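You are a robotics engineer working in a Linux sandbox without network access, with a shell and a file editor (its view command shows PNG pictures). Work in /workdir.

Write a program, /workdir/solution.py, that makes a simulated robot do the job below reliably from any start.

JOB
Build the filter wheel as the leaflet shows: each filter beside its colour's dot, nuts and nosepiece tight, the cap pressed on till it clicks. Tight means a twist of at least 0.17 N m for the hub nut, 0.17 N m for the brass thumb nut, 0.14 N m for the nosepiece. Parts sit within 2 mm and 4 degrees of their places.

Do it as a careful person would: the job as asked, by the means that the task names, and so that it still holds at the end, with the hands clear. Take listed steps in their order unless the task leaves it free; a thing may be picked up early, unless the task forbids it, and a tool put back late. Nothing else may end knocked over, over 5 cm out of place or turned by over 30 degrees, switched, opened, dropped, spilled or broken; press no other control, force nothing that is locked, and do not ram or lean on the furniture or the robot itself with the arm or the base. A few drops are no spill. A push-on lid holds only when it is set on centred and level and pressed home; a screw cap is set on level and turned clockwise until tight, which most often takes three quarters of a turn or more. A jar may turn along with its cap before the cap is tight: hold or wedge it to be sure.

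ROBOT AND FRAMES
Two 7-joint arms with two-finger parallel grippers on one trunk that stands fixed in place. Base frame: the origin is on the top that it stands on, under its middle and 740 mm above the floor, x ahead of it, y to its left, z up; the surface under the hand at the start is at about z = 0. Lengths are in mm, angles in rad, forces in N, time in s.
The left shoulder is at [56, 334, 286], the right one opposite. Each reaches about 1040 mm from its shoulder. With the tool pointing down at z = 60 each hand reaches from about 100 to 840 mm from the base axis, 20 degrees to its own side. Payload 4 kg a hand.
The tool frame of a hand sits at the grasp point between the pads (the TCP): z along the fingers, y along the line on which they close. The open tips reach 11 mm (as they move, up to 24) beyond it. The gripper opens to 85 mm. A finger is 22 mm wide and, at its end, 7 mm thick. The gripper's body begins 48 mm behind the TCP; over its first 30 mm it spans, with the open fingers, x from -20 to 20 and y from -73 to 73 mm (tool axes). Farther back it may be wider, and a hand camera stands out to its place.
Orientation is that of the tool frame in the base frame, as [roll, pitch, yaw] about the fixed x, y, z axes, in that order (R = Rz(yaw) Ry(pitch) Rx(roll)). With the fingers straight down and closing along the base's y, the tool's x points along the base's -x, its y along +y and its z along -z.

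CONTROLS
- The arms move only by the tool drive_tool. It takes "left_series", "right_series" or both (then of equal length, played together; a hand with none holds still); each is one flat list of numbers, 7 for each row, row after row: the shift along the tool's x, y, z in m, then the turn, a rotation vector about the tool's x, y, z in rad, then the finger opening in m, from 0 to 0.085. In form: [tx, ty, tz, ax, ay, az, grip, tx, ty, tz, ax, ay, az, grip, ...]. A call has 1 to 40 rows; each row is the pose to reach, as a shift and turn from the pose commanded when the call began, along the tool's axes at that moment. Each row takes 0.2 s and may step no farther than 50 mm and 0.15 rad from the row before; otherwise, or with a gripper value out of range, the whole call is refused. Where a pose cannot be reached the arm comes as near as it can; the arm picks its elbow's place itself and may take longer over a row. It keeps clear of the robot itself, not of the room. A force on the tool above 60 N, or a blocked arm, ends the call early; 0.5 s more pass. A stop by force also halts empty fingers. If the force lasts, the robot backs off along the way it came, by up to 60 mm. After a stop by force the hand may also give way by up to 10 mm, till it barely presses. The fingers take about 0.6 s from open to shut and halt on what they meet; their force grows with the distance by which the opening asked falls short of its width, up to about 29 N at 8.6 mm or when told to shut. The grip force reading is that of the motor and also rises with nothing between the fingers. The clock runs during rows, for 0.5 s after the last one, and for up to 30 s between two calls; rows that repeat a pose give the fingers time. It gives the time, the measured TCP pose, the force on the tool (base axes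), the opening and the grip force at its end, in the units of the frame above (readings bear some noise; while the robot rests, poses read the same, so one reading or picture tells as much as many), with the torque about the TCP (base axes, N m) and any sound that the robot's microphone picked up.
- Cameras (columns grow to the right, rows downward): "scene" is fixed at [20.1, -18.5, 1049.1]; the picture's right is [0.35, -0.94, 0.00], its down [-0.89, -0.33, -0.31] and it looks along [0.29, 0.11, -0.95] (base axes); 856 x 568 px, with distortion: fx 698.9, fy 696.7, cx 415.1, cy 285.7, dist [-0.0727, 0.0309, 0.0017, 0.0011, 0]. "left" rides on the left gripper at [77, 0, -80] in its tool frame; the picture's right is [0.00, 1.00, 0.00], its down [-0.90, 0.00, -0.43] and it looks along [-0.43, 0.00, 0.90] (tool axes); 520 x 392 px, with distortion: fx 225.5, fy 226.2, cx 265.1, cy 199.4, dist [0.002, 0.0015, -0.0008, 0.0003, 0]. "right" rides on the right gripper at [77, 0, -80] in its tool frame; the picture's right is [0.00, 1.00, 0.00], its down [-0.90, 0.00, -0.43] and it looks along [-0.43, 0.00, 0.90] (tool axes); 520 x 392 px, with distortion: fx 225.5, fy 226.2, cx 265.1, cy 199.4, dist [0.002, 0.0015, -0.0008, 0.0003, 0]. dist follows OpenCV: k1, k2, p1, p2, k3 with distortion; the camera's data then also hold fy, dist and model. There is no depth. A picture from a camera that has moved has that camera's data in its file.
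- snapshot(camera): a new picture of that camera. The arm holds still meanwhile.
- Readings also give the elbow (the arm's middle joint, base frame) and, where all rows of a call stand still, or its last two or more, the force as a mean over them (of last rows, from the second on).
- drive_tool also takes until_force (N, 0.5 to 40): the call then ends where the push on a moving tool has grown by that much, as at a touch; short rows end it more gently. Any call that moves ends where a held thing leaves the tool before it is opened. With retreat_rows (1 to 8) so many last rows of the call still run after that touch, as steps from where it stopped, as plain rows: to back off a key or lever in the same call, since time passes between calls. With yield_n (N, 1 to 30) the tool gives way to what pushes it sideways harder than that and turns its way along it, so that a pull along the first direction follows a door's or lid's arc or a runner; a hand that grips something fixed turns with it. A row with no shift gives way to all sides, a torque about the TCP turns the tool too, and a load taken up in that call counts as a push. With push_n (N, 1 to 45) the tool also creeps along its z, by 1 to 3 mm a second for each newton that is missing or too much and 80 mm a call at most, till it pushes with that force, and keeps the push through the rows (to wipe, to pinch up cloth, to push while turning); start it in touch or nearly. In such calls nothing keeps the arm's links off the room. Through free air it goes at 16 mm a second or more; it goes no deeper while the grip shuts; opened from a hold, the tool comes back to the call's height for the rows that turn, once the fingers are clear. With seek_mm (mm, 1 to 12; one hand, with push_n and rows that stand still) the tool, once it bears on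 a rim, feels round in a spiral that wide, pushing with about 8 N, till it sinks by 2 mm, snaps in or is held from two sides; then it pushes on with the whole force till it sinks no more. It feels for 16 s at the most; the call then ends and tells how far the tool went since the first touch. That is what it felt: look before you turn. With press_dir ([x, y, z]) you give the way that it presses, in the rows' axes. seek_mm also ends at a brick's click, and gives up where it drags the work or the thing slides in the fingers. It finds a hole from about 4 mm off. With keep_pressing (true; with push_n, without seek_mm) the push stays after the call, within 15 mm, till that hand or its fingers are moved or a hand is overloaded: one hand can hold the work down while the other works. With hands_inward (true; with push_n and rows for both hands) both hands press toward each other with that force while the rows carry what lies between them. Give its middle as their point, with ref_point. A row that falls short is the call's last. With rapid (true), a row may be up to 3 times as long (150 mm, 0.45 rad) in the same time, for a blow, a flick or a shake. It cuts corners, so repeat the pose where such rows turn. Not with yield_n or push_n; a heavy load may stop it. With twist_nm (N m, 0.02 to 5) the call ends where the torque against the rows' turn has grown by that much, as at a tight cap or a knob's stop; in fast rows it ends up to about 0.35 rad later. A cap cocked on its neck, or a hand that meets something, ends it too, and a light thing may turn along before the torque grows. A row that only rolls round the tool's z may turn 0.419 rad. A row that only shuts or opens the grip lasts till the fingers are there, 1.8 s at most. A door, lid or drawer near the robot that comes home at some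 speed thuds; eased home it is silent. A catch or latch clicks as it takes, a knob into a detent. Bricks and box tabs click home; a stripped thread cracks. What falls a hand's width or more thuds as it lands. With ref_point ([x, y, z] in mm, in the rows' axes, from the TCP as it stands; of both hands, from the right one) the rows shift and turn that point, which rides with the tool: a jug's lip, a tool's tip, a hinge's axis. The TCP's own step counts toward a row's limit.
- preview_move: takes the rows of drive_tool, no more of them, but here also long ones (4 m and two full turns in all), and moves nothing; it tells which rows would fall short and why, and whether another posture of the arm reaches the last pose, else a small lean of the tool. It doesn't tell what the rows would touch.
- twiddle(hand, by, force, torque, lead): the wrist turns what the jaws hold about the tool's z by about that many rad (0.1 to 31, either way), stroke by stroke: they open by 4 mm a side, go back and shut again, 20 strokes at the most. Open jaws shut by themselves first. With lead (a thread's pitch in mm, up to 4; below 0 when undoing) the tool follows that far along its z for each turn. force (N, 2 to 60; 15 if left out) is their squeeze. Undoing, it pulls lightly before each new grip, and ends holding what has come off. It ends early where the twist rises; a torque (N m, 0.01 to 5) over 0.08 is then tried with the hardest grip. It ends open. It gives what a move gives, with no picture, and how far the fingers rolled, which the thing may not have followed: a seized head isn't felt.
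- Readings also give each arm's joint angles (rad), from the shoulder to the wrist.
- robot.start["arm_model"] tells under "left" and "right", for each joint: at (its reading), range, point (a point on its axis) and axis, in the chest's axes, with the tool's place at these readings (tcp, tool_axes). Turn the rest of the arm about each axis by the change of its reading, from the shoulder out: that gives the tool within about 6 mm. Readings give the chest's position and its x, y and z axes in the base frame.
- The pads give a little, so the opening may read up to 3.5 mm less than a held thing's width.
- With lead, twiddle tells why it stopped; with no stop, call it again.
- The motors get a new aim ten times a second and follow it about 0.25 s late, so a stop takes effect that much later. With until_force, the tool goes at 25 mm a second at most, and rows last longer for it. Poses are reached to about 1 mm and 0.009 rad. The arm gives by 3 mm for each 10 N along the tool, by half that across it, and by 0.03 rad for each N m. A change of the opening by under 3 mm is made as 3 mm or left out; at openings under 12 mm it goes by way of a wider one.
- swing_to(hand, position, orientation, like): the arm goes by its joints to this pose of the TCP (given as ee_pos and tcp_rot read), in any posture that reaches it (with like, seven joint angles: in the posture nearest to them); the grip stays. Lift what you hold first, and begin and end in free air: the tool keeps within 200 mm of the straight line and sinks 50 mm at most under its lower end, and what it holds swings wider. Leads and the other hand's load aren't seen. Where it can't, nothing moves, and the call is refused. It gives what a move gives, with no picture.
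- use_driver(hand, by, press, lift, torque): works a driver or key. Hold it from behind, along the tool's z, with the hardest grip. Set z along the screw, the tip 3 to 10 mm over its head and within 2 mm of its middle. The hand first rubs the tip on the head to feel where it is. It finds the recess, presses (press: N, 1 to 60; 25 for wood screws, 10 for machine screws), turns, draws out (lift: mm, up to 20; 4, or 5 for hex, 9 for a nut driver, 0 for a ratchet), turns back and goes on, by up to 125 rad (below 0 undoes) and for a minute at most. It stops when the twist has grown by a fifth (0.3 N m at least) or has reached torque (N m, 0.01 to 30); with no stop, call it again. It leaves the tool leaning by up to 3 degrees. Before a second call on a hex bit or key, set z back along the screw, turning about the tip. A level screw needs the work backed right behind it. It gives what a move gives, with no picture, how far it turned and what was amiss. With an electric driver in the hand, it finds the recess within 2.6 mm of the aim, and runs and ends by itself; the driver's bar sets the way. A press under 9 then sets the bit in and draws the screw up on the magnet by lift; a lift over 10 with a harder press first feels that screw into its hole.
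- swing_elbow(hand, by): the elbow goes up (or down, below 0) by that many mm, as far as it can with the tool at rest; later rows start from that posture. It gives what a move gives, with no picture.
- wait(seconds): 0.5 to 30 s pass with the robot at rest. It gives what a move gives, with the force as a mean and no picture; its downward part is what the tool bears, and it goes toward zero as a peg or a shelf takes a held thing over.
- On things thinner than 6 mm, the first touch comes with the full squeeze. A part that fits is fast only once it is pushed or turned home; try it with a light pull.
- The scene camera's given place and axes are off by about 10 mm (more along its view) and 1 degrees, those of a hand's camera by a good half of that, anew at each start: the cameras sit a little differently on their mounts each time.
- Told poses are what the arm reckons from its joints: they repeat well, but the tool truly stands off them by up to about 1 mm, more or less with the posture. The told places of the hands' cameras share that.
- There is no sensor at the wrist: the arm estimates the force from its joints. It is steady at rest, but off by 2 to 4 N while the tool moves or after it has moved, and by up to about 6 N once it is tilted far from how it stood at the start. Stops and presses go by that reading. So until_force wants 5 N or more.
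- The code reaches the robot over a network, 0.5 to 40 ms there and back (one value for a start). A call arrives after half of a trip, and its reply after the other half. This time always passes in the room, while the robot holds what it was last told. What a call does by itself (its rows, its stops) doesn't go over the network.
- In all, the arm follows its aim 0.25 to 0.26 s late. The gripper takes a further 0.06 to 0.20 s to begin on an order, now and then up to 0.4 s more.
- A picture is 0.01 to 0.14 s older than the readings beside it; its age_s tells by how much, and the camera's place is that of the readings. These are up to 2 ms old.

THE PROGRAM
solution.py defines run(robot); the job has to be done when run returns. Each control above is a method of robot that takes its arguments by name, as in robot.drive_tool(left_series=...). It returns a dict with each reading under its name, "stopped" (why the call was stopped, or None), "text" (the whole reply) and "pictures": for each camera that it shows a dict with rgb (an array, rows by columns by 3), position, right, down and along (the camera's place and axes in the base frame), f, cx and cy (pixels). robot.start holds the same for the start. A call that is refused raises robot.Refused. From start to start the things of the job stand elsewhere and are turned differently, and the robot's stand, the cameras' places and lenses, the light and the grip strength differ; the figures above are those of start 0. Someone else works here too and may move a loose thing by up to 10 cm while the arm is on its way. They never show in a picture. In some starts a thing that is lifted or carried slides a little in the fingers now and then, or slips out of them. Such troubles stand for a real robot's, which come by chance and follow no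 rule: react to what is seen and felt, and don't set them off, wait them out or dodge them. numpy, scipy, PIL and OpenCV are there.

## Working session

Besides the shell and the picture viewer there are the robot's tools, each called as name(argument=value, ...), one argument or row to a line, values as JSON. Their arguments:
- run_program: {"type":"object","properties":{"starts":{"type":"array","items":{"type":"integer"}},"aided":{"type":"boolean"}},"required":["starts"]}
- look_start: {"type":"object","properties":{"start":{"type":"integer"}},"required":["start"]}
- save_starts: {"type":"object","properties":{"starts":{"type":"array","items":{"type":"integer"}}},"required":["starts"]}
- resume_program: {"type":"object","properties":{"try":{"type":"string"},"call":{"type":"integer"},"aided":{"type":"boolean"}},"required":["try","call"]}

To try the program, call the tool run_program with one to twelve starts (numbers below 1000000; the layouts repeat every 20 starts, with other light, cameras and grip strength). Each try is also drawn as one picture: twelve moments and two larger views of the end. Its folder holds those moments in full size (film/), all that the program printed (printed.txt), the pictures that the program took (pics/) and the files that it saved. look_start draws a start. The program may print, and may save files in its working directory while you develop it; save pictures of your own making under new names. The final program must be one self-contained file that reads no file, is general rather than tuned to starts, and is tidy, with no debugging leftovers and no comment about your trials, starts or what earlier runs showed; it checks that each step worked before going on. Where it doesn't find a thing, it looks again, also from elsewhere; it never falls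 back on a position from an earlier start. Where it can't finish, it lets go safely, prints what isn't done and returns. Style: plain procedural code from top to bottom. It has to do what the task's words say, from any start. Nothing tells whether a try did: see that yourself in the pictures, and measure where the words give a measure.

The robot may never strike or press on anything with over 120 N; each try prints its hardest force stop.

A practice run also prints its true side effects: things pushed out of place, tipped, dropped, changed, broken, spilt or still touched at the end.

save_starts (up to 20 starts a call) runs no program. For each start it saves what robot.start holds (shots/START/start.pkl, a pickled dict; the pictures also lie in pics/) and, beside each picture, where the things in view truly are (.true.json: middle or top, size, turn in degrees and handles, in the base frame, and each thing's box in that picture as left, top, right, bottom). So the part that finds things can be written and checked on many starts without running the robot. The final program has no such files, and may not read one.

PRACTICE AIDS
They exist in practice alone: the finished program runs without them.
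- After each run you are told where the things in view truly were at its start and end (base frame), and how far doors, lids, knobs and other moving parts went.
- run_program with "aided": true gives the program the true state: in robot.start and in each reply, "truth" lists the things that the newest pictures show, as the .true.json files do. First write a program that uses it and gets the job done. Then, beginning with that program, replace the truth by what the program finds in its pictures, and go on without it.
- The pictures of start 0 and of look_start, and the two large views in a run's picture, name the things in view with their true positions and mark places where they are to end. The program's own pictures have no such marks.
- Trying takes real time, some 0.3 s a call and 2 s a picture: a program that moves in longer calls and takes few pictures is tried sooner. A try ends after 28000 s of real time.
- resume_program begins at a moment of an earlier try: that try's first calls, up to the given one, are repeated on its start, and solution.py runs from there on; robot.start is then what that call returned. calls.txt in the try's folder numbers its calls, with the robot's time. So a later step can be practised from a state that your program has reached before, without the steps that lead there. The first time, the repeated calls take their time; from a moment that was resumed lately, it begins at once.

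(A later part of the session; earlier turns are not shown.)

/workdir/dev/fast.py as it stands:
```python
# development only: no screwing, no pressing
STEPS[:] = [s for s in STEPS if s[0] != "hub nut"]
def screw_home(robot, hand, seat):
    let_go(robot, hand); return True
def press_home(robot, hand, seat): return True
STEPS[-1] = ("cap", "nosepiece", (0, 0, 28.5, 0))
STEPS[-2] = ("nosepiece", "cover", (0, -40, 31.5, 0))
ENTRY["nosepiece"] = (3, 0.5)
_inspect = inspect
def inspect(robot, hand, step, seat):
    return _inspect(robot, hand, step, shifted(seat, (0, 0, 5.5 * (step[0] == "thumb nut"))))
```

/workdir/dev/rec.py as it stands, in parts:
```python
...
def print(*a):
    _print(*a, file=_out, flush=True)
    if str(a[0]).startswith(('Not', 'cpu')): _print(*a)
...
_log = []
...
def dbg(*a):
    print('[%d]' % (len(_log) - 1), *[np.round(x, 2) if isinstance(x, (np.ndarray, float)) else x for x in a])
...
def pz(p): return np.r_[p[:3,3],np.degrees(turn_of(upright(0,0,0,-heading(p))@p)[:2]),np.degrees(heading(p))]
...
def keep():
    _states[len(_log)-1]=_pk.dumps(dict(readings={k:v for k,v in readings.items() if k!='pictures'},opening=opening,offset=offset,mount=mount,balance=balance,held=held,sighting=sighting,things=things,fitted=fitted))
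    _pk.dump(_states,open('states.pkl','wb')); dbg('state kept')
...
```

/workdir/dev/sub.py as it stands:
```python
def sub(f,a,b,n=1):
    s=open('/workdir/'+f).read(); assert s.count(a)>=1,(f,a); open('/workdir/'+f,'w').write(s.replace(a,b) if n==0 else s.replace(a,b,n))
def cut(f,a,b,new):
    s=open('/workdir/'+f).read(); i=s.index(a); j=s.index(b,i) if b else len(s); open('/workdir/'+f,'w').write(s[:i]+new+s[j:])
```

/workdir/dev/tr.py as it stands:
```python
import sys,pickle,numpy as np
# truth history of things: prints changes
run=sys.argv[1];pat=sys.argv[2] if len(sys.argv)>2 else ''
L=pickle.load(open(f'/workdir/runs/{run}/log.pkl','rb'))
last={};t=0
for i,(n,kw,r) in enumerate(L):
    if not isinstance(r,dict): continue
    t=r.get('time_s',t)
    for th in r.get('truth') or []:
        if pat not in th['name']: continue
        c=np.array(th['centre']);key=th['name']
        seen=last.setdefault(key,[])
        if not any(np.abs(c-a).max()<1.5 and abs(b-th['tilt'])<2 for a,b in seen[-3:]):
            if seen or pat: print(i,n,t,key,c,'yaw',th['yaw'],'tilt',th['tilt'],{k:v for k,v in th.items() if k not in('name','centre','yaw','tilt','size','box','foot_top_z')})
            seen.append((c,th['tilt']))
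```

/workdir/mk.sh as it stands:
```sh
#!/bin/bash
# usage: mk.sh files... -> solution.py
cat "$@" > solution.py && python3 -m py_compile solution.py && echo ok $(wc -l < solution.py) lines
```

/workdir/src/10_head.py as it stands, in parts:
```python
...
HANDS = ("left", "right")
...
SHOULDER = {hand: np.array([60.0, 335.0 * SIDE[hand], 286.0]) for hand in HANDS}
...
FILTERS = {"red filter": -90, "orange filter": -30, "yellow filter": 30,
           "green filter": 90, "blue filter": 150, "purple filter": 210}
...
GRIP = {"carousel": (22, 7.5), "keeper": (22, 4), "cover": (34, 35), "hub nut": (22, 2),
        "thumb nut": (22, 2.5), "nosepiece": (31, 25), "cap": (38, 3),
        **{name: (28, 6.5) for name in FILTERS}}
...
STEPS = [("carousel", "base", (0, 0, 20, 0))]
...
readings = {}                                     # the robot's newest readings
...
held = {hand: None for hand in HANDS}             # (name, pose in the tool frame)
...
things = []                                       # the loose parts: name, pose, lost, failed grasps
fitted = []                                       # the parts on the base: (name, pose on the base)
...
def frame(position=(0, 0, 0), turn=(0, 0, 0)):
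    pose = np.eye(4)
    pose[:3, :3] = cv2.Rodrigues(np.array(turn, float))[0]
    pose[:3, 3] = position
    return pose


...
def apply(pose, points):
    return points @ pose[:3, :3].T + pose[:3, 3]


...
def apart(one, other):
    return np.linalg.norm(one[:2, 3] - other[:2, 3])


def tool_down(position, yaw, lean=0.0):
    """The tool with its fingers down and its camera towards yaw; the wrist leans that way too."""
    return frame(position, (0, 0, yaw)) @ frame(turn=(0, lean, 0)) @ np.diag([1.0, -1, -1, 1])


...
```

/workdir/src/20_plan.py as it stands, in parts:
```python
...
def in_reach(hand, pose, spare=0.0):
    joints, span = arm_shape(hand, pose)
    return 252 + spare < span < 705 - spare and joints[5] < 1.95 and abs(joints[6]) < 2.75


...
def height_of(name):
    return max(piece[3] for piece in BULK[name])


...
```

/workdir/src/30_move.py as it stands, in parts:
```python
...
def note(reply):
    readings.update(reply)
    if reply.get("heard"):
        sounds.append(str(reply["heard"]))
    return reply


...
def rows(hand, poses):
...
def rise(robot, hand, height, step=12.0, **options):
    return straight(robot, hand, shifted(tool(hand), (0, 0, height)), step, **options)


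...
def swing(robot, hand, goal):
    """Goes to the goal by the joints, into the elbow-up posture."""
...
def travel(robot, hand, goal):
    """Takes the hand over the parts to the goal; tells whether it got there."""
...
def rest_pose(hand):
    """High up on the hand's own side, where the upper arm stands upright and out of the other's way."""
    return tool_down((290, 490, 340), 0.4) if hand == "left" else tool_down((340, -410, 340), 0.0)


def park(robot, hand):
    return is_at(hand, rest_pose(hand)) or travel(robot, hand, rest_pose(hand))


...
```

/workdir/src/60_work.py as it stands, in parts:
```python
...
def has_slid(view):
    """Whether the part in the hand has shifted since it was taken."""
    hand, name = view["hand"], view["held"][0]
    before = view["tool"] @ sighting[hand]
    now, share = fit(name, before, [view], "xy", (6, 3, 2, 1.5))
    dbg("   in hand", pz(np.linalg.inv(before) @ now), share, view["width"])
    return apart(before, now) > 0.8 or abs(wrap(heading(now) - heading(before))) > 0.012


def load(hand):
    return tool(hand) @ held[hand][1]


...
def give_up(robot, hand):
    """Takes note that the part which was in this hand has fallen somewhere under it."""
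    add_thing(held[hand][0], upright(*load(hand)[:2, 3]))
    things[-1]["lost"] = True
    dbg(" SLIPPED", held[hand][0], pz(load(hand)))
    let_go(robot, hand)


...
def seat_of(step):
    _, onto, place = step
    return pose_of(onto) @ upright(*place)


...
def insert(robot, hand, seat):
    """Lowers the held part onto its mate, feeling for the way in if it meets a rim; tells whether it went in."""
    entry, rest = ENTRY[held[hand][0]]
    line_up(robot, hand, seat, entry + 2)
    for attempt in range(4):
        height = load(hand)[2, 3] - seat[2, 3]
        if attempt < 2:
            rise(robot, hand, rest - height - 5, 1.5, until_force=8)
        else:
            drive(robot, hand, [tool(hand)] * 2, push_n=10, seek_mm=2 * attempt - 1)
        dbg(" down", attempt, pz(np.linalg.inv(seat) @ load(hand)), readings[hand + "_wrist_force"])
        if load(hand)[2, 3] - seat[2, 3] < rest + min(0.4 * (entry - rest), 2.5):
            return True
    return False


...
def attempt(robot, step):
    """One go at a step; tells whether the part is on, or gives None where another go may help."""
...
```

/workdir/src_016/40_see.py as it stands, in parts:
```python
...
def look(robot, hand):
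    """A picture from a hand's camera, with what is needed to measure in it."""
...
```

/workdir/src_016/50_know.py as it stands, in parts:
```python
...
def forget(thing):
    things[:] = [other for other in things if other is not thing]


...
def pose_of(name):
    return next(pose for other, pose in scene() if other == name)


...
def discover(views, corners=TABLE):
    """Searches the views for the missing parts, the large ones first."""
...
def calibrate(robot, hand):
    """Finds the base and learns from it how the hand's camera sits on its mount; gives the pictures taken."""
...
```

```bash
cd /workdir && grep -A22 "===== green" runs/017_start43/debug.txt | cut -c1-200; grep -A14 "===== blue" runs/017_start44/debug.txt | cut -c1-200 | head -24; python3 dev/tr.py 017_start43 green | tail -8;  python3 dev/tr.py 017_start43 carousel | tail -8; python3 dev/fin.py 017_start43
```

```text
[197] ===== green filter right 4.18 lean 0.0 twist 0.08 spot None
[200]  look1 [206.41  76.19   0.     0.     0.     0.  ] 0.92
[202]    z green filter [206.45  76.15  -0.31] 0.0
[202]  look2 [206.44  76.18  -0.15   0.     0.     0.  ] 0.71
[205]  shut green filter 28.0 40.9 [-0.61  0.   30.15] [0.23 0.04 0.  ] 0.22
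[209]  ref1 carousel [358.63  29.56  19.98   0.     0.   -91.75] 0.95
[209]    in hand [-0.29 -0.04  0.   -0.    0.    0.  ] 0.36 28.0
[211]    z carousel [358.55  29.66  20.08] 19.98
[211]  ref2 carousel [358.54  29.65  20.03   0.     0.   -91.69] 0.93
[211]    in hand [-0.15  0.18 -0.   -0.    0.    0.  ] 0.28 28.0
[215]    lined up 3 [ 0.43  0.39  6.92  0.09  0.1  14.81]
   #216 drive_tool t=367.4 stopped in row 6 (right hand): force
[216]  down 0 [ 0.13  0.48  2.62  0.09  0.1  14.81] [-1.0, -1.8, 0.7]
   #217 drive_tool t=368.9 stopped in row 5 (right hand): force
[217]  down 1 [-0.06  0.17  2.42  0.09  0.1  14.81] [-1.5, -2.1, 0.8]
   #218 drive_tool t=386.0 the right tool went since the first touch: [-0.6, 2.6, -3.1]
[218]  down 2 [-1.02  3.22 -1.58  0.06  0.22 13.78] [0.5, -7.0, 7.1]
[223]  placed green filter [-1.08  0.67 -1.26  0.    0.   -0.  ] 0.91
[223] state kept
[223] ===== keeper left 1.28 lean 0.0 twist -0.16 spot None
[227]  look1 [ 162.22  -98.04    0.      0.      0.   -130.76] 0.85
[229]    z keeper [162.32 -97.98  -0.18] 0.0
[229]  look2 [ 162.32  -97.99   -0.09    0.      0.   -130.69] 0.86
[155] ===== blue filter right 7.79 lean 0.0 twist -2.04 spot None
[159]  look1 [ 90.76 223.75   0.     0.     0.     0.  ] 0.92
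[161]    z blue filter [ 91.32 223.38   1.54] 0.0
[161]  look2 [ 90.86 223.66   0.6    0.     0.     0.  ] 0.84
[164]  shut blue filter 27.9 33.7 [ 0.32  0.   29.9 ] [0.33 0.7  0.  ] 0.28
[167]  ref1 carousel [273.93 -98.84  20.08   0.     0.   -43.37] 0.89
[167]    in hand [ 0.62  0.55 -0.    0.   -0.    0.  ] 0.36 27.9
[167]  AMISS
   #169 drive_tool t=291.1 stopped in row 8 (right hand): force
[169]  set down [170.25  -0.73   0.4   -0.04   0.16 132.3 ]
[171] ===== blue filter left 4.13 lean 0.0 twist 0.16 spot None
[174]  look1 [170.28  -0.9    0.     0.     0.   132.3 ] 0.87
[176]    z blue filter [170.23  -0.88  -0.11] 0.0
[176]  look2 [170.26  -0.91  -0.05   0.     0.   132.3 ] 0.76
[179]  shut blue filter 27.9 33.7 [ 0.02  0.   29.95] [ 0.1   0.14 -0.  ] 0.32
[182]  ref1 carousel [273.6  -98.44  20.08   0.     0.   -43.33] 0.85
[182]    in hand [-0.04  0.09  0.    0.   -0.    0.  ] 0.31 27.9
[184]    z carousel [273.66 -98.42  19.95] 20.08
[184]  ref2 carousel [273.66 -98.42  20.02   0.     0.   -43.3 ] 0.83
[184]    in hand [ 0.25  0.01  0.   -0.    0.   -0.  ] 0.33 27.9
[185]    lined up 1 [-0.11 -0.37  6.43 -0.26  0.13 -0.3 ]
   #186 drive_tool t=316.9 stopped in row 8 (left hand): force
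[186]  down 0 [-0.37 -0.19  0.13 -0.26  0.13 -0.3 ] [1.5, -0.5, 0.6]
[191]  placed blue filter [-0.35  0.08 -0.21  0.    0.    0.  ] 0.84
0 start 0.0 green filter [206.  76.   8.] yaw 116.0 tilt 0 {}
206 drive_tool 354.1 green filter [206.  76.  24.] yaw 116.0 tilt 0 {}
207 drive_tool 358.5 green filter [397. -31.  53.] yaw 129.0 tilt 0 {}
210 drive_tool 361.7 green filter [397.  29.  38.] yaw 129.0 tilt 0 {}
215 drive_tool 365.5 green filter [398.  29.  36.] yaw 129.0 tilt 0 {}
216 drive_tool 367.4 green filter [398.  30.  32.] yaw 129.0 tilt 0 {}
218 drive_tool 386.0 green filter [397.  32.  28.] yaw 128.0 tilt 1 {}
219 drive_tool 387.6 green filter [397.  30.  29.] yaw 124.0 tilt 0 {}
0 start 0.0 filter carousel [426. 301.   9.] yaw 168.0 tilt 0 {}
48 drive_tool 112.0 filter carousel [426. 301.  24.] yaw 168.0 tilt 0 {}
49 drive_tool 118.7 filter carousel [305.   2.  78.] yaw -91.0 tilt 0 {}
53 drive_tool 123.0 filter carousel [357.  30.  64.] yaw -91.0 tilt 0 {}
55 drive_tool 124.0 filter carousel [357.  30.  62.] yaw -91.0 tilt 0 {}
56 drive_tool 130.0 filter carousel [358.  30.  29.] yaw -91.0 tilt 0 {}
98 drive_tool 205.1 filter carousel [358.  30.  29.] yaw -91.0 tilt 2 {}
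017_start43 carousel@398(0.0,-1.0) z29 t0 yaw+0; orange@398(-0.0,-0.5) z30 t2; yellow@398(-0.2,-0.4) z31 t2; green@398(-1.0,0.7) z29 t0; blue@398(0.3,0.9) z29 t1; purple@398(0.3,0.5) z29 t0; plate@398(0.0,0.0) z45 t1 yaw+0; cover@398(0.0,0.0) z42 t0 yaw+0; nut@398(345.1,-3.0) z6 t0; nosepiece@398(-0.3,-0.0) z69 t0; cap@398(-0.3,-0.0) z87 t0; red@398(0.0,-0.3) z29 t1
```

```bash
cd /workdir && python3 - <<'E'
exec(open('dev/sub.py').read())
W='src/60_work.py'
sub(W,"rise(robot, hand, rest - height - 5, 1.5, until_force=8)","rise(robot, hand, rest - height - 6, 1.5, until_force=8 + 4 * attempt)")
sub(W,"apart(before, now) > 0.8","apart(before, now) > 1")
E
cat > dev/dropA.py <<'E'
# development only: lets parts go near the base and records how they land
TN={'base':'drive base','carousel':'filter carousel','keeper':'black keeper plate','cover':'red wheel cover','thumb nut':'brass thumb nut','cap':'yellow dust cap'}
_drive=drive; _X={'armed':False}
def drive(robot,hand,poses,**o):
    if _X['armed'] and held[hand] and not o:
        near=[k for k,p in enumerate(poses) if apart(p@held[hand][1],pose_of('base'))<120 and (p@held[hand][1])[2,3]>20]
        hit=[k for k in near if _X['rng'].random()<0.16]
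        if hit:
            k=hit[0];poses=(poses+[poses[-1]]*3)[:k+3];s=rows(hand,poses)
            for j in range(k,len(poses)): s[hand+'_series'][7*j+6]=(GRIP[held[hand][0]][0]+12)/1000
            note(robot.drive_tool(**s));_X['armed']=False;_X['at']=pz(np.linalg.inv(pose_of('base'))@poses[k]@held[hand][1])[:3]
            raise Slipped
    return _drive(robot,hand,poses,**o)
def sample_views(robot,hand,place,name):
    out=place[:2,3]-SHOULDER[hand][:2];b=np.arctan2(out[1],out[0])
    for roll in (0,1.4,-1.4):
        g=tool_down((*place[:2,3],140),b+roll)@frame((-30,0,0))
        if in_reach(hand,g) and travel(robot,hand,g): look(robot,hand)
    T=[t for t in _log[-1][2].get('truth',[]) if t['name']==TN.get(name,name)]
    T.sort(key=lambda t:np.hypot(*(np.array(t['centre'][:2])-place[:2,3])))
    return T
def run(robot):
    note(robot.start);views=[]
    _X['rng']=rng=np.random.default_rng(int(abs(readings['left_ee_pos'][0]*1000+readings['right_ee_pos'][1]*77+robot.start['pictures']['scene']['rgb'].sum()))%2**31)
    for hand in HANDS: swing(robot,hand,rest_pose(hand))
    for hand in HANDS: views+=calibrate(robot,hand);park(robot,hand)
    discover(views)
    first=rng.choice(FIRST)
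    for i,step in enumerate(STEPS):
        name=step[0]
        for k in range(8):
            _X['armed']=i>=first and k<2;keep()
            try: done=attempt(robot,step)
            except Slipped:
                hand='left' if held['left'] else 'right';place=load(hand);give_up(robot,hand);keep()
                T=sample_views(robot,hand,place,name)
                T=[t for t in T if not(name=='thumb nut' and t['tilt']<3 and t['centre'][2]>50)]
                t=T[0] if T else None
                dbg('SAMPLE',name,'from',_X.get('at'),'to',t and (apply(np.linalg.inv(pose_of('base')),np.array(t['centre'])).round(),t['tilt']))
                if t is None or t['tilt']>4 or t['centre'][2]>height_of(name)/2+3:
                    if name in ('carousel','keeper','cover','nosepiece'): return
                    forget(things[-1]);fitted.append((name,np.linalg.inv(pose_of('base'))@seat_of(step)))
                    if t is not None and t['centre'][2]>22 and (name not in FILTERS or _X.setdefault('n',[]).append(1) or len(_X['n'])>2): return
                    break
            else:
                if done is not None: break
FIRST=[0,1,1,7,8,9,9,11,12]
E
./mk.sh src/[1-6]*.py dev/fast.py dev/dropA.py dev/rec.py
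```

```text
ok 1367 lines
```

run_program(
  starts=[52,53,54,55,56,57,58,59,60,61,62,63],
  aided=true,
)

```text
start 52: the program ran to its end; ended at 408 s after 252 calls; force stops 0; side effects: none; picture: runs/018_start52/film.png
truly, at the start (base frame, mm): drive base middle [252.0, 10.0, 31.0], turned 64.0 degrees; filter carousel middle [460.0, 200.0, 9.0], turned -87.0 degrees; red filter middle [117.0, 133.0, 8.0], turned -9.0 degrees; orange filter middle [440.0, 59.0, 8.0], turned -28.0 degrees; yellow filter middle [469.0, 299.0, 8.0], turned 122.0 degrees; green filter middle [245.0, 180.0, 8.0], turned 71.0 degrees; blue filter middle [344.0, 327.0, 8.0], turned -85.0 degrees; purple filter middle [354.0, 147.0, 8.0], turned 68.0 degrees; black keeper plate middle [217.0, -201.0, 7.0], turned -142.0 degrees; red wheel cover middle [453.0, -211.0, 24.0], turned 87.0 degrees; hub nut middle [268.0, -348.0, 6.0], turned 13.0 degrees; brass thumb nut middle [381.0, -333.0, 6.0], turned -66.0 degrees; brass thumb nut middle [279.0, -409.0, 6.0], turned -101.0 degrees; nosepiece middle [386.0, 410.0, 20.0], turned 7.0 degrees; yellow dust cap middle [363.0, -441.0, 7.0], turned -66.0 degrees; filter wheel leaflet middle [655.0, -18.0, 133.0], turned -90.0 degrees
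truly, at the end (base frame, mm): drive base middle [252.0, 10.0, 31.0], turned 64.0 degrees; red filter middle [289.0, -8.0, 30.0], turned -20.0 degrees; orange filter middle [286.0, 32.0, 29.0], turned -53.0 degrees; yellow filter middle [250.0, 49.0, 29.0], turned 95.0 degrees; green filter middle [217.0, 27.0, 29.0], turned 62.0 degrees; blue filter middle [220.0, -13.0, 29.0], turned -141.0 degrees; purple filter middle [255.0, -30.0, 29.0], turned 72.0 degrees; black keeper plate middle [252.0, 10.0, 45.0], turned 64.0 degrees; red wheel cover middle [253.0, 10.0, 42.0], turned 64.0 degrees; hub nut middle [268.0, -348.0, 6.0], turned 13.0 degrees; brass thumb nut middle [283.0, 36.0, 52.0], turned -94.0 degrees; brass thumb nut middle [279.0, -409.0, 6.0], turned -101.0 degrees; nosepiece middle [386.0, 410.0, 20.0], turned 7.0 degrees; yellow dust cap middle [363.0, -441.0, 7.0], turned -66.0 degrees; filter wheel leaflet middle [655.0, -18.0, 133.0], turned -90.0 degrees
cpu 32.2

start 53: the program ran to its end; ended at 378 s after 250 calls; force stops 0; side effects: none; picture: runs/018_start53/film.png
truly, at the start (base frame, mm): drive base middle [337.0, 84.0, 31.0], turned -83.0 degrees; filter carousel middle [411.0, 313.0, 9.0], turned -70.0 degrees; red filter middle [160.0, 238.0, 8.0], turned 57.0 degrees; orange filter middle [210.0, 167.0, 8.0], turned -96.0 degrees; yellow filter middle [229.0, 425.0, 8.0], turned -133.0 degrees; green filter middle [299.0, 231.0, 8.0], turned -52.0 degrees; blue filter middle [165.0, 323.0, 8.0], turned 108.0 degrees; purple filter middle [274.0, 317.0, 8.0], turned -116.0 degrees; black keeper plate middle [165.0, 20.0, 7.0], turned 175.0 degrees; red wheel cover middle [392.0, -115.0, 24.0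], turned -82.0 degrees; hub nut middle [238.0, -156.0, 6.0], turned -116.0 degrees; brass thumb nut middle [353.0, -235.0, 6.0], turned -116.0 degrees; brass thumb nut middle [460.0, -318.0, 6.0], turned 135.0 degrees; nosepiece middle [510.0, 429.0, 20.0], turned -70.0 degrees; yellow dust cap middle [451.0, -246.0, 7.0], turned -17.0 degrees; filter wheel leaflet middle [600.0, 34.0, 133.0], turned -89.0 degrees
truly, at the end (base frame, mm): drive base middle [337.0, 84.0, 31.0], turned -83.0 degrees; filter carousel middle [337.0, 84.0, 29.0], turned -84.0 degrees; orange filter middle [321.0, 48.0, 29.0], turned -89.0 degrees; yellow filter middle [361.0, 52.0, 29.0], turned 158.0 degrees; green filter middle [377.0, 88.0, 30.0], turned -105.0 degrees; blue filter middle [353.0, 120.0, 29.0], turned 40.0 degrees; purple filter middle [313.0, 117.0, 29.0], turned -124.0 degrees; black keeper plate middle [337.0, 84.0, 45.0], turned -84.0 degrees; red wheel cover middle [267.0, 77.0, 48.0], turned -86.0 degrees; hub nut middle [238.0, -156.0, 6.0], turned -116.0 degrees; brass thumb nut middle [353.0, -235.0, 6.0], turned -116.0 degrees; brass thumb nut middle [460.0, -318.0, 6.0], turned 135.0 degrees; nosepiece middle [510.0, 429.0, 20.0], turned -70.0 degrees; yellow dust cap middle [451.0, -246.0, 7.0], turned -17.0 degrees; filter wheel leaflet middle [600.0, 34.0, 133.0], turned -89.0 degrees
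cpu 33.0

start 54: the program ran to its end; ended at 796 s after 499 calls; force stops 4, the hardest at 60 N; side effects: none; picture: runs/018_start54/film.png
truly, at the start (base frame, mm): drive base middle [272.0, -86.0, 31.0], turned 47.0 degrees; filter carousel middle [444.0, 155.0, 9.0], turned -86.0 degrees; red filter middle [309.0, 116.0, 8.0], turned 167.0 degrees; orange filter middle [260.0, 110.0, 8.0], turned -14.0 degrees; yellow filter middle [402.0, 407.0, 8.0], turned 4.0 degrees; green filter middle [185.0, 200.0, 8.0], turned -39.0 degrees; blue filter middle [361.0, 296.0, 8.0], turned 47.0 degrees; purple filter middle [247.0, 166.0, 8.0], turned 104.0 degrees; black keeper plate middle [414.0, -477.0, 7.0], turned 177.0 degrees; red wheel cover middle [462.0, -220.0, 24.0], turned -93.0 degrees; hub nut middle [272.0, -239.0, 6.0], turned -117.0 degrees; brass thumb nut middle [313.0, -291.0, 6.0], turned 75.0 degrees; brass thumb nut middle [215.0, -417.0, 6.0], turned -154.0 degrees; nosepiece middle [567.0, 337.0, 20.0], turned 136.0 degrees; yellow dust cap middle [475.0, -370.0, 7.0], turned -99.0 degrees; filter wheel leaflet middle [654.0, 15.0, 133.0], turned -89.0 degrees
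truly, at the end (base frame, mm): drive base middle [273.0, -86.0, 31.0], turned 47.0 degrees; red filter middle [302.0, -113.0, 29.0], turned 125.0 degrees; black keeper plate middle [272.0, -86.0, 45.0], turned 47.0 degrees; red wheel cover middle [273.0, -85.0, 42.0], turned 47.0 degrees; hub nut middle [272.0, -239.0, 6.0], turned -117.0 degrees; brass thumb nut middle [296.0, -64.0, 52.0], turned 125.0 degrees; brass thumb nut middle [321.0, -33.0, 58.0], turned -90.0 degrees; nosepiece middle [279.0, -89.0, 87.0], turned 32.0 degrees; yellow dust cap middle [475.0, -370.0, 7.0], turned -99.0 degrees; filter wheel leaflet middle [694.0, -56.0, 133.0], turned -90.0 degrees
cpu 66.4

start 55: the program ran to its end; ended at 399 s after 222 calls; force stops 0; side effects: none; picture: runs/018_start55/film.png
truly, at the start (base frame, mm): drive base middle [398.0, 25.0, 31.0], turned -176.0 degrees; filter carousel middle [413.0, 244.0, 9.0], turned -66.0 degrees; red filter middle [138.0, 241.0, 8.0], turned 170.0 degrees; orange filter middle [305.0, 174.0, 8.0], turned -91.0 degrees; yellow filter middle [283.0, 363.0, 8.0], turned -37.0 degrees; green filter middle [251.0, 56.0, 8.0], turned 112.0 degrees; blue filter middle [283.0, 421.0, 8.0], turned -79.0 degrees; purple filter middle [207.0, 253.0, 8.0], turned -85.0 degrees; black keeper plate middle [138.0, 34.0, 7.0], turned 151.0 degrees; red wheel cover middle [405.0, -207.0, 24.0], turned -82.0 degrees; hub nut middle [66.0, -242.0, 6.0], turned -124.0 degrees; brass thumb nut middle [220.0, -163.0, 6.0], turned -56.0 degrees; brass thumb nut middle [295.0, -408.0, 6.0], turned -152.0 degrees; nosepiece middle [429.0, 395.0, 20.0], turned -56.0 degrees; yellow dust cap middle [387.0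, -384.0, 7.0], turned 1.0 degrees; filter wheel leaflet middle [603.0, 57.0, 133.0], turned -90.0 degrees
truly, at the end (base frame, mm): 
cpu 30.4

start 56: the program ran to its end; ended at 286 s after 163 calls; force stops 0; side effects: none; picture: runs/018_start56/film.png
truly, at the start (base frame, mm): drive base middle [245.0, 9.0, 31.0], turned 164.0 degrees; filter carousel middle [454.0, 194.0, 9.0], turned -87.0 degrees; red filter middle [242.0, 218.0, 8.0], turned -100.0 degrees; orange filter middle [294.0, 188.0, 8.0], turned 72.0 degrees; yellow filter middle [379.0, 352.0, 8.0], turned 61.0 degrees; green filter middle [234.0, 144.0, 8.0], turned 35.0 degrees; blue filter middle [242.0, 271.0, 8.0], turned 173.0 degrees; purple filter middle [360.0, 205.0, 8.0], turned -73.0 degrees; black keeper plate middle [269.0, -175.0, 7.0], turned -84.0 degrees; red wheel cover middle [460.0, -21.0, 24.0], turned 81.0 degrees; hub nut middle [162.0, -249.0, 6.0], turned -117.0 degrees; brass thumb nut middle [364.0, -197.0, 6.0], turned 109.0 degrees; brass thumb nut middle [286.0, -367.0, 6.0], turned 22.0 degrees; nosepiece middle [498.0, 315.0, 20.0], turned 133.0 degrees; yellow dust cap middle [402.0, -309.0, 7.0], turned -34.0 degrees; filter wheel leaflet middle [649.0, 67.0, 133.0], turned -89.0 degrees
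truly, at the end (base frame, mm): drive base middle [245.0, 9.0, 31.0], turned 164.0 degrees; filter carousel middle [245.0, 9.0, 29.0], turned 164.0 degrees; red filter middle [256.0, 48.0, 33.0], turned -149.0 degrees; orange filter middle [159.0, 68.0, 8.0], turned 75.0 degrees; yellow filter middle [190.0, 70.0, 26.0], turned -3.0 degrees; green filter middle [234.0, 144.0, 8.0], turned 35.0 degrees; blue filter middle [242.0, 271.0, 8.0], turned 173.0 degrees; purple filter middle [261.0, 41.0, 49.0], turned -57.0 degrees; black keeper plate middle [269.0, -175.0, 7.0], turned -84.0 degrees; red wheel cover middle [460.0, -21.0, 24.0], turned 81.0 degrees; hub nut middle [162.0, -249.0, 6.0], turned -117.0 degrees; brass thumb nut middle [364.0, -197.0, 6.0], turned 109.0 degrees; brass thumb nut middle [286.0, -367.0, 6.0], turned 22.0 degrees; nosepiece middle [498.0, 315.0, 20.0], turned 133.0 degrees; yellow dust cap middle [402.0, -309.0, 7.0], turned -34.0 degrees; filter wheel leaflet middle [649.0, 67.0, 133.0], turned -89.0 degrees
cpu 30.0

start 57: the program ran to its end; ended at 365 s after 230 calls; force stops 0; side effects: none; picture: runs/018_start57/film.png
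truly, at the start (base frame, mm): drive base middle [378.0, -53.0, 31.0], turned -54.0 degrees; filter carousel middle [408.0, 143.0, 9.0], turned -73.0 degrees; red filter middle [197.0, 188.0, 8.0], turned -83.0 degrees; orange filter middle [221.0, -49.0, 8.0], turned 0.0 degrees; yellow filter middle [410.0, 258.0, 8.0], turned 98.0 degrees; green filter middle [192.0, 129.0, 8.0], turned 39.0 degrees; blue filter middle [273.0, 343.0, 8.0], turned 150.0 degrees; purple filter middle [291.0, 185.0, 8.0], turned -115.0 degrees; black keeper plate middle [115.0, -23.0, 7.0], turned -179.0 degrees; red wheel cover middle [398.0, -263.0, 24.0], turned -94.0 degrees; hub nut middle [252.0, -386.0, 6.0], turned 79.0 degrees; brass thumb nut middle [295.0, -243.0, 6.0], turned -75.0 degrees; brass thumb nut middle [299.0, -431.0, 6.0], turned -79.0 degrees; nosepiece middle [497.0, 290.0, 20.0], turned 58.0 degrees; yellow dust cap middle [492.0, -393.0, 7.0], turned 9.0 degrees; filter wheel leaflet middle [609.0, -50.0, 133.0], turned -90.0 degrees
truly, at the end (base frame, mm): drive base middle [378.0, -53.0, 31.0], turned -54.0 degrees; filter carousel middle [378.0, -53.0, 29.0], turned -54.0 degrees; red filter middle [345.0, -77.0, 29.0], turned -123.0 degrees; orange filter middle [382.0, -93.0, 29.0], turned 5.0 degrees; yellow filter middle [414.0, -70.0, 29.0], turned 102.0 degrees; green filter middle [410.0, -30.0, 29.0], turned 91.0 degrees; blue filter middle [374.0, -13.0, 31.0], turned 111.0 degrees; purple filter middle [341.0, -37.0, 29.0], turned -140.0 degrees; black keeper plate middle [265.0, -69.0, 18.0], turned -79.0 degrees; red wheel cover middle [398.0, -263.0, 24.0], turned -94.0 degrees; hub nut middle [252.0, -386.0, 6.0], turned 79.0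 degrees; brass thumb nut middle [295.0, -243.0, 6.0], turned -75.0 degrees; brass thumb nut middle [299.0, -431.0, 6.0], turned -79.0 degrees; nosepiece middle [497.0, 290.0, 20.0], turned 58.0 degrees; yellow dust cap middle [492.0, -393.0, 7.0], turned 9.0 degrees; filter wheel leaflet middle [609.0, -50.0, 133.0], turned -90.0 degrees
cpu 31.2

start 58: the program ran to its end; ended at 327 s after 208 calls; force stops 0; side effects: none; picture: runs/018_start58/film.png
truly, at the start (base frame, mm): drive base middle [336.0, -9.0, 31.0], turned 171.0 degrees; filter carousel middle [419.0, 201.0, 9.0], turned -119.0 degrees; red filter middle [270.0, 282.0, 8.0], turned 135.0 degrees; orange filter middle [201.0, 70.0, 8.0], turned -75.0 degrees; yellow filter middle [452.0, 356.0, 8.0], turned 50.0 degrees; blue filter middle [176.0, 321.0, 8.0], turned -78.0 degrees; purple filter middle [240.0, 158.0, 8.0], turned -103.0 degrees; black keeper plate middle [196.0, -190.0, 7.0], turned 18.0 degrees; red wheel cover middle [419.0, -231.0, 24.0], turned -89.0 degrees; hub nut middle [307.0, -228.0, 6.0], turned -105.0 degrees; brass thumb nut middle [311.0, -289.0, 6.0], turned 115.0 degrees; brass thumb nut middle [334.0, -398.0, 6.0], turned 125.0 degrees; nosepiece middle [356.0, 426.0, 20.0], turned -113.0 degrees; yellow dust cap middle [414.0, -452.0, 7.0], turned 27.0 degrees; filter wheel leaflet middle [609.0, 0.0, 133.0], turned -90.0 degrees
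truly, at the end (base frame, mm): drive base middle [336.0, -9.0, 31.0], turned 171.0 degrees; filter carousel middle [337.0, -9.0, 29.0], turned 170.0 degrees; red filter middle [344.0, 30.0, 30.0], turned 110.0 degrees; orange filter middle [306.0, 16.0, 29.0], turned -100.0 degrees; yellow filter middle [299.0, -23.0, 29.0], turned -22.0 degrees; green filter middle [330.0, -48.0, 29.0], turned -159.0 degrees; blue filter middle [367.0, -34.0, 30.0], turned -72.0 degrees; purple filter middle [374.0, 5.0, 29.0], turned -98.0 degrees; black keeper plate middle [264.0, -74.0, 26.0], turned 131.0 degrees; red wheel cover middle [419.0, -231.0, 24.0], turned -89.0 degrees; hub nut middle [307.0, -228.0, 6.0], turned -105.0 degrees; brass thumb nut middle [311.0, -289.0, 6.0], turned 115.0 degrees; brass thumb nut middle [334.0, -398.0, 6.0], turned 125.0 degrees; nosepiece middle [356.0, 426.0, 20.0], turned -113.0 degrees; yellow dust cap middle [414.0, -452.0, 7.0], turned 27.0 degrees; filter wheel leaflet middle [609.0, 0.0, 133.0], turned -90.0 degrees
cpu 30.0

start 59: the program ran to its end; ended at 126 s after 60 calls; force stops 0; side effects: none; picture: runs/018_start59/film.png
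truly, at the start (base frame, mm): drive base middle [307.0, 57.0, 31.0], turned 23.0 degrees; filter carousel middle [471.0, 246.0, 9.0], turned -74.0 degrees; red filter middle [153.0, 214.0, 8.0], turned 179.0 degrees; orange filter middle [335.0, 202.0, 8.0], turned -147.0 degrees; yellow filter middle [477.0, 354.0, 8.0], turned 79.0 degrees; green filter middle [231.0, 208.0, 8.0], turned -54.0 degrees; blue filter middle [345.0, 373.0, 8.0], turned 122.0 degrees; purple filter middle [320.0, 257.0, 8.0], turned -131.0 degrees; black keeper plate middle [201.0, -143.0, 7.0], turned 105.0 degrees; red wheel cover middle [433.0, -144.0, 24.0], turned -91.0 degrees; hub nut middle [237.0, -333.0, 6.0], turned -124.0 degrees; brass thumb nut middle [338.0, -292.0, 6.0], turned -68.0 degrees; brass thumb nut middle [312.0, -344.0, 6.0], turned -104.0 degrees; nosepiece middle [384.0, 436.0, 20.0], turned 14.0 degrees; yellow dust cap middle [488.0, -341.0, 7.0], turned 48.0 degrees; filter wheel leaflet middle [659.0, 50.0, 133.0], turned -90.0 degrees
truly, at the end (base frame, mm): drive base middle [307.0, 57.0, 31.0], turned 23.0 degrees; filter carousel middle [288.0, 140.0, 23.0], turned -36.0 degrees; red filter middle [153.0, 214.0, 8.0], turned 179.0 degrees; orange filter middle [327.0, 195.0, 14.0], turned -157.0 degrees; yellow filter middle [477.0, 354.0, 8.0], turned 79.0 degrees; green filter middle [231.0, 208.0, 8.0], turned -54.0 degrees; blue filter middle [345.0, 373.0, 8.0], turned 122.0 degrees; purple filter middle [320.0, 257.0, 8.0], turned -131.0 degrees; black keeper plate middle [201.0, -143.0, 7.0], turned 105.0 degrees; red wheel cover middle [433.0, -144.0, 24.0], turned -91.0 degrees; hub nut middle [237.0, -333.0, 6.0], turned -124.0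 degrees; brass thumb nut middle [338.0, -292.0, 6.0], turned -68.0 degrees; brass thumb nut middle [312.0, -344.0, 6.0], turned -104.0 degrees; nosepiece middle [384.0, 436.0, 20.0], turned 14.0 degrees; yellow dust cap middle [488.0, -341.0, 7.0], turned 48.0 degrees; filter wheel leaflet middle [659.0, 50.0, 133.0], turned -90.0 degrees
cpu 27.2

start 60: the program ran to its end; ended at 567 s after 375 calls; force stops 0; side effects: none; picture: runs/018_start60/film.png
truly, at the start (base frame, mm): drive base middle [413.0, 75.0, 31.0], turned 7.0 degrees; filter carousel middle [448.0, 281.0, 9.0], turned -66.0 degrees; orange filter middle [331.0, 207.0, 8.0], turned 75.0 degrees; yellow filter middle [300.0, 408.0, 8.0], turned -97.0 degrees; green filter middle [216.0, 222.0, 8.0], turned -153.0 degrees; blue filter middle [234.0, 335.0, 8.0], turned 31.0 degrees; purple filter middle [301.0, 275.0, 8.0], turned 107.0 degrees; black keeper plate middle [228.0, -321.0, 7.0], turned 101.0 degrees; red wheel cover middle [455.0, -144.0, 24.0], turned -87.0 degrees; brass thumb nut middle [317.0, -146.0, 6.0], turned -57.0 degrees; brass thumb nut middle [360.0, -243.0, 6.0], turned 9.0 degrees; nosepiece middle [403.0, 454.0, 20.0], turned 169.0 degrees; yellow dust cap middle [348.0, -317.0, 7.0], turned -149.0 degrees; filter wheel leaflet middle [652.0, 76.0, 133.0], turned -88.0 degrees
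truly, at the end (base frame, mm): drive base middle [413.0, 75.0, 31.0], turned 7.0 degrees; red wheel cover middle [413.0, 75.0, 42.0], turned 7.0 degrees; hub nut middle [169.0, -148.0, 6.0], turned -63.0 degrees; brass thumb nut middle [485.0, 83.0, 58.0], turned -67.0 degrees; brass thumb nut middle [342.0, 66.0, 58.0], turned -12.0 degrees; nosepiece middle [418.0, 35.0, 69.0], turned 124.0 degrees; yellow dust cap middle [324.0, -37.0, 7.0], turned -1.0 degrees; filter wheel leaflet middle [652.0, 76.0, 133.0], turned -88.0 degrees
cpu 34.0

start 61: the program ran to its end; ended at 127 s after 59 calls; force stops 0; side effects: none; picture: runs/018_start61/film.png
truly, at the start (base frame, mm): drive base middle [402.0, -40.0, 31.0], turned -76.0 degrees; filter carousel middle [443.0, 160.0, 9.0], turned 90.0 degrees; red filter middle [259.0, 152.0, 8.0], turned -121.0 degrees; orange filter middle [317.0, 111.0, 8.0], turned -12.0 degrees; yellow filter middle [293.0, 257.0, 8.0], turned 158.0 degrees; green filter middle [226.0, -69.0, 8.0], turned -137.0 degrees; blue filter middle [145.0, 115.0, 8.0], turned 26.0 degrees; purple filter middle [348.0, 245.0, 8.0], turned 128.0 degrees; black keeper plate middle [190.0, -223.0, 7.0], turned 165.0 degrees; red wheel cover middle [446.0, -249.0, 24.0], turned -91.0 degrees; hub nut middle [215.0, -408.0, 6.0], turned 58.0 degrees; brass thumb nut middle [290.0, -360.0, 6.0], turned -101.0 degrees; brass thumb nut middle [343.0, -385.0, 6.0], turned -82.0 degrees; nosepiece middle [394.0, 310.0, 20.0], turned 77.0 degrees; yellow dust cap middle [359.0, -503.0, 7.0], turned -143.0 degrees; filter wheel leaflet middle [650.0, -37.0, 133.0], turned -88.0 degrees
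truly, at the end (base frame, mm): drive base middle [402.0, -40.0, 31.0], turned -76.0 degrees; filter carousel middle [443.0, 70.0, 23.0], turned -13.0 degrees; red filter middle [259.0, 152.0, 8.0], turned -121.0 degrees; orange filter middle [317.0, 111.0, 8.0], turned -12.0 degrees; yellow filter middle [293.0, 257.0, 8.0], turned 158.0 degrees; green filter middle [226.0, -69.0, 8.0], turned -137.0 degrees; blue filter middle [145.0, 115.0, 8.0], turned 26.0 degrees; purple filter middle [348.0, 245.0, 8.0], turned 128.0 degrees; black keeper plate middle [190.0, -223.0, 7.0], turned 165.0 degrees; red wheel cover middle [446.0, -249.0, 24.0], turned -91.0 degrees; hub nut middle [215.0, -408.0, 6.0], turned 58.0 degrees; brass thumb nut middle [290.0, -360.0, 6.0], turned -101.0 degrees; brass thumb nut middle [343.0, -385.0, 6.0], turned -82.0 degrees; nosepiece middle [394.0, 310.0, 20.0], turned 77.0 degrees; yellow dust cap middle [359.0, -503.0, 7.0], turned -143.0 degrees; filter wheel leaflet middle [650.0, -37.0, 133.0], turned -88.0 degrees
cpu 27.6

start 62: the program ran to its end; ended at 597 s after 366 calls; force stops 0; side effects: none; picture: runs/018_start62/film.png
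truly, at the start (base frame, mm): drive base middle [410.0, 36.0, 31.0], turned 3.0 degrees; filter carousel middle [429.0, 207.0, 9.0], turned -5.0 degrees; red filter middle [120.0, 139.0, 8.0], turned -117.0 degrees; orange filter middle [162.0, 1.0, 8.0], turned -85.0 degrees; yellow filter middle [182.0, 225.0, 8.0], turned -5.0 degrees; green filter middle [218.0, 142.0, 8.0], turned -82.0 degrees; blue filter middle [264.0, 261.0, 8.0], turned -154.0 degrees; purple filter middle [334.0, 175.0, 8.0], turned -92.0 degrees; black keeper plate middle [205.0, -180.0, 7.0], turned 43.0 degrees; red wheel cover middle [404.0, -190.0, 24.0], turned -99.0 degrees; hub nut middle [320.0, -353.0, 6.0], turned -109.0 degrees; brass thumb nut middle [178.0, -290.0, 6.0], turned 73.0 degrees; brass thumb nut middle [228.0, -469.0, 6.0], turned -98.0 degrees; nosepiece middle [407.0, 377.0, 20.0], turned 150.0 degrees; yellow dust cap middle [502.0, -352.0, 7.0], turned 71.0 degrees; filter wheel leaflet middle [609.0, 0.0, 133.0], turned -90.0 degrees
truly, at the end (base frame, mm): drive base middle [410.0, 36.0, 31.0], turned 3.0 degrees; red filter middle [413.0, -4.0, 29.0], turned -144.0 degrees; black keeper plate middle [410.0, 36.0, 45.0], turned 3.0 degrees; red wheel cover middle [410.0, 37.0, 42.0], turned 3.0 degrees; hub nut middle [320.0, -353.0, 6.0], turned -109.0 degrees; brass thumb nut middle [453.0, 43.0, 52.0], turned 64.0 degrees; brass thumb nut middle [482.0, 40.0, 58.0], turned -109.0 degrees; nosepiece middle [309.0, 117.0, 17.0], turned 29.0 degrees; yellow dust cap middle [502.0, -352.0, 7.0], turned 71.0 degrees; filter wheel leaflet middle [609.0, 0.0, 133.0], turned -90.0 degrees
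cpu 45.4

start 63: the program ran to its end; ended at 586 s after 391 calls; force stops 0; side effects: none; picture: runs/018_start63/film.png
truly, at the start (base frame, mm): drive base middle [358.0, 30.0, 31.0], turned -91.0 degrees; filter carousel middle [426.0, 301.0, 9.0], turned 168.0 degrees; orange filter middle [280.0, 170.0, 8.0], turned 168.0 degrees; yellow filter middle [322.0, 260.0, 8.0], turned 49.0 degrees; green filter middle [206.0, 76.0, 8.0], turned 116.0 degrees; blue filter middle [254.0, 329.0, 8.0], turned 43.0 degrees; purple filter middle [193.0, 146.0, 8.0], turned -164.0 degrees; black keeper plate middle [162.0, -97.0, 7.0], turned -131.0 degrees; red wheel cover middle [407.0, -153.0, 24.0], turned -88.0 degrees; hub nut middle [349.0, -315.0, 6.0], turned -64.0 degrees; brass thumb nut middle [298.0, -192.0, 6.0], turned -24.0 degrees; brass thumb nut middle [222.0, -349.0, 6.0], turned -49.0 degrees; nosepiece middle [286.0, 384.0, 20.0], turned -10.0 degrees; yellow dust cap middle [416.0, -287.0, 7.0], turned 60.0 degrees; filter wheel leaflet middle [609.0, 50.0, 133.0], turned -90.0 degrees
truly, at the end (base frame, mm): drive base middle [358.0, 30.0, 31.0], turned -91.0 degrees; red filter middle [317.0, 30.0, 29.0], turned 31.0 degrees; black keeper plate middle [358.0, 30.0, 45.0], turned -91.0 degrees; red wheel cover middle [358.0, 29.0, 42.0], turned -91.0 degrees; hub nut middle [349.0, -315.0, 6.0], turned -64.0 degrees; brass thumb nut middle [364.0, 34.0, 73.0], turned 47.0 degrees; brass thumb nut middle [356.0, -42.0, 58.0], turned 40.0 degrees; nosepiece middle [318.0, 30.0, 69.0], turned -6.0 degrees; yellow dust cap middle [276.0, -29.0, 17.0], turned 85.0 degrees; filter wheel leaflet middle [609.0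, 50.0, 133.0], turned -90.0 degrees
cpu 35.6
```

```bash
cd /workdir && for d in runs/018_*; do grep -h SAMPLE $d/debug.txt | sed "s/array(//; s/\. / /g; s/  */ /g; s/^/$(basename $d | cut -c10-) /"; done; grep -n "60 N\|above\|Traceback\|force on the tool" runs/018_start54/debug.txt | cut -c1-220 | head
```

```text
52 [252] SAMPLE thumb nut from [11.91 -0.13 74.23] to ([ 37., -17., 52.]), 180)
53 [250] SAMPLE cover from [-11.6 -57.43 69 ] to ([ -1., -70., 48.]), 25)
54 [155] SAMPLE purple filter from None to ([112., 103., 8.]), 0)
54 [310] SAMPLE thumb nut from [52.25 0.39 73.42] to ([-283., -181., 6.]), 0)
54 [499] SAMPLE nosepiece from [ 0.09 -20.34 73.98] to ([ 2., -6., 87.]), 0)
55 [82] SAMPLE red filter from [ -0.06 -40.21 39.53] to ([ -1., -40., 30.]), 7)
55 [101] SAMPLE orange filter from [ 92.55 -35.91 33.83] to None
55 [119] SAMPLE yellow filter from [ 92.55 -35.91 33.83] to None
55 [138] SAMPLE purple filter from [ 75.32 -63.32 26 ] to None
55 [168] SAMPLE blue filter from [ 15.85 -46.4 49 ] to None
55 [198] SAMPLE green filter from [-0.44 39.9 44.87] to None
55 [222] SAMPLE keeper from [ 0.02 0.08 52.94] to None
56 [84] SAMPLE red filter from [ 0.39 -40.46 29.72] to ([ -0., -42., 33.]), 2)
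56 [102] SAMPLE orange filter from [ 92.93 -34.97 59 ] to ([ 98., -33., 8.]), 180)
56 [120] SAMPLE yellow filter from [ 67.62 -39.7 45.22] to ([ 69., -44., 26.]), 0)
56 [139] SAMPLE purple filter from [ 18.94 -100.39 26 ] to ([ 19., -103., 8.]), 0)
56 [163] SAMPLE purple filter from [-17.06 -30.18 45.82] to ([ -7., -36., 49.]), 2)
57 [230] SAMPLE keeper from [-43.12 -89.98 45.32] to ([ -53., -101., 18.]), 12)
58 [208] SAMPLE keeper from [59.89 73.99 69 ] to ([61., 75., 26.]), 21)
59 [60] SAMPLE carousel from [14.56 80.39 26 ] to ([16., 84., 23.]), 15)
60 [311] SAMPLE nosepiece from [-12.17 89.43 53.85] to ([-12., 91., 20.]), 0)
60 [354] SAMPLE cap from [-66.89 -91.76 26 ] to ([-70., -94., 7.]), 0)
60 [375] SAMPLE cap from [-65.22 -76.9 53.85] to ([-101., -100., 7.]), 180)
61 [59] SAMPLE carousel from [-93.66 65.33 69 ] to ([-97., 67., 23.]), 14)
62 [247] SAMPLE thumb nut from [40.83 0.66 53.78] to ([-207., -495., 6.]), 0)
62 [366] SAMPLE nosepiece from [-16.19 18.7 74.28] to ([-97., 86., 17.]), 94)
63 [254] SAMPLE thumb nut from [111.98 -0.2 69.52] to ([124., -1., 6.]), 0)
63 [302] SAMPLE thumb nut from [104.39 37.12 28.17] to ([111., 33., 6.]), 0)
63 [321] SAMPLE thumb nut from [-11.56 0.15 74.33] to None
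63 [351] SAMPLE nosepiece from [-14.9 -97.81 74.33] to ([-16., -99., 20.]), 0)
63 [391] SAMPLE cap from [ 57.34 -81.42 57.41] to ([ 60., -81., 17.]), 37)
232:   #458 drive_tool t=719.1 stops so far: 1, the hardest at 60 N | stopped in row 8 (right hand): the force on the tool passed its limit at 60 N (the readings are from after the stop); the commanded pose is now the me
233:   #459 swing_to t=720.4 stops so far: 1, the hardest at 60 N
234:   #460 drive_tool t=721.7 stops so far: 2, the hardest at 60 N | stopped in row 4 (right hand): the force on the tool passed its limit at 60 N (the readings are from after the stop); the commanded pose is now the me
235:   #461 swing_to t=723.0 stops so far: 2, the hardest at 60 N
238:   #462 drive_tool t=727.7 stops so far: 2, the hardest at 60 N
239:   #463 drive_tool t=729.9 stops so far: 2, the hardest at 60 N
240:   #464 drive_tool t=733.8 stops so far: 2, the hardest at 60 N
241:   #465 drive_tool t=736.5 stops so far: 3, the hardest at 60 N | stopped in row 11 (left hand): the force on the tool passed its limit at 60 N (the readings are from after the stop); the commanded pose is now the me
242:   #466 swing_to t=738.1 stops so far: 3, the hardest at 60 N
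243:   #467 drive_tool t=739.5 stops so far: 4, the hardest at 60 N | stopped in row 4 (left hand): the force on the tool passed its limit at 60 N (the readings are from after the stop); the commanded pose is now the mea
```

```bash
cd /workdir && sed -n '222,246p' runs/018_start54/debug.txt | cut -c1-200; python3 - <<'E'
import pickle
L=pickle.load(open('/workdir/runs/018_start54/log.pkl','rb'))
for i in range(450,470):
    n,kw,r=L[i]
    if isinstance(r,dict):
        h='left' if 'left_series' in kw or kw.get('hand')=='left' or kw.get('camera')=='left' else 'right'
        print(i,n,h,r[h+'_ee_pos'],r[h+'_tcp_rot'],r[h+'_wrist_force'],[t['centre'] for t in r.get('truth',[]) if 'leaf' in t['name']])
E
tail -5 runs/018_start55/debug.txt | cut -c1-200
```

```text
[397] state kept
[413] found thumb nut [641.55 111.69   0.     0.     0.     0.  ] 0.72
[413] ===== thumb nut left 16.32 lean 0.0 twist -0.16 spot None
[415]  look1 [641.55 111.69   0.     0.     0.     0.  ] 0.0
[415] state kept
[451] found thumb nut [726.54  41.15   0.     0.     0.     0.  ] 0.68
[451] ===== thumb nut left 28.38 lean -0.17 twist 0.17 spot [ 170. -180.]
   #455 swing_to t=706.6 stopped (left hand): the held thing left the tool; the commanded pose is now the measured one
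[455] state kept
[455] ===== thumb nut right 31.79 lean 0.52 twist 2.5 spot [ 170. -180.]
   #458 drive_tool t=719.1 stops so far: 1, the hardest at 60 N | stopped in row 8 (right hand): the force on the tool passed its limit at 60 N (the readings are from after the stop); the commanded po
   #459 swing_to t=720.4 stops so far: 1, the hardest at 60 N
   #460 drive_tool t=721.7 stops so far: 2, the hardest at 60 N | stopped in row 4 (right hand): the force on the tool passed its limit at 60 N (the readings are from after the stop); the commanded po
   #461 swing_to t=723.0 stops so far: 2, the hardest at 60 N
[461] state kept
[461] ===== thumb nut left 33.95 lean 0.21 twist -2.69 spot [ 170. -180.]
   #462 drive_tool t=727.7 stops so far: 2, the hardest at 60 N
   #463 drive_tool t=729.9 stops so far: 2, the hardest at 60 N
   #464 drive_tool t=733.8 stops so far: 2, the hardest at 60 N
   #465 drive_tool t=736.5 stops so far: 3, the hardest at 60 N | stopped in row 11 (left hand): the force on the tool passed its limit at 60 N (the readings are from after the stop); the commanded po
   #466 swing_to t=738.1 stops so far: 3, the hardest at 60 N
   #467 drive_tool t=739.5 stops so far: 4, the hardest at 60 N | stopped in row 4 (left hand): the force on the tool passed its limit at 60 N (the readings are from after the stop); the commanded pos
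   #468 swing_to t=740.3 stops so far: 4, the hardest at 60 N
[468] state kept
[468] ===== thumb nut right 34.04 lean -0.35 twist -0.59 spot [ 170. -180.]
450 drive_tool left [450.3, -40.1, 200.2] [3.138, 0.0, -1.571] [0.1, 2.8, -0.1] [[668.0, 16.0, 133.0]]
[212]    in hand [-0.04  0.05  0.    0.    0.    0.13] 0.51 21.1
[213]  SLIPPED keeper [ 398.15   25.24   53.08   -0.1    -0.16 -175.57]
[214] state kept
[222] SAMPLE keeper from [ 0.02  0.08 52.94] to None
cpu 30.4Traceback (most recent call last):
  File "<stdin>", line 7, in <module>
KeyError: 'left_ee_pos'
```

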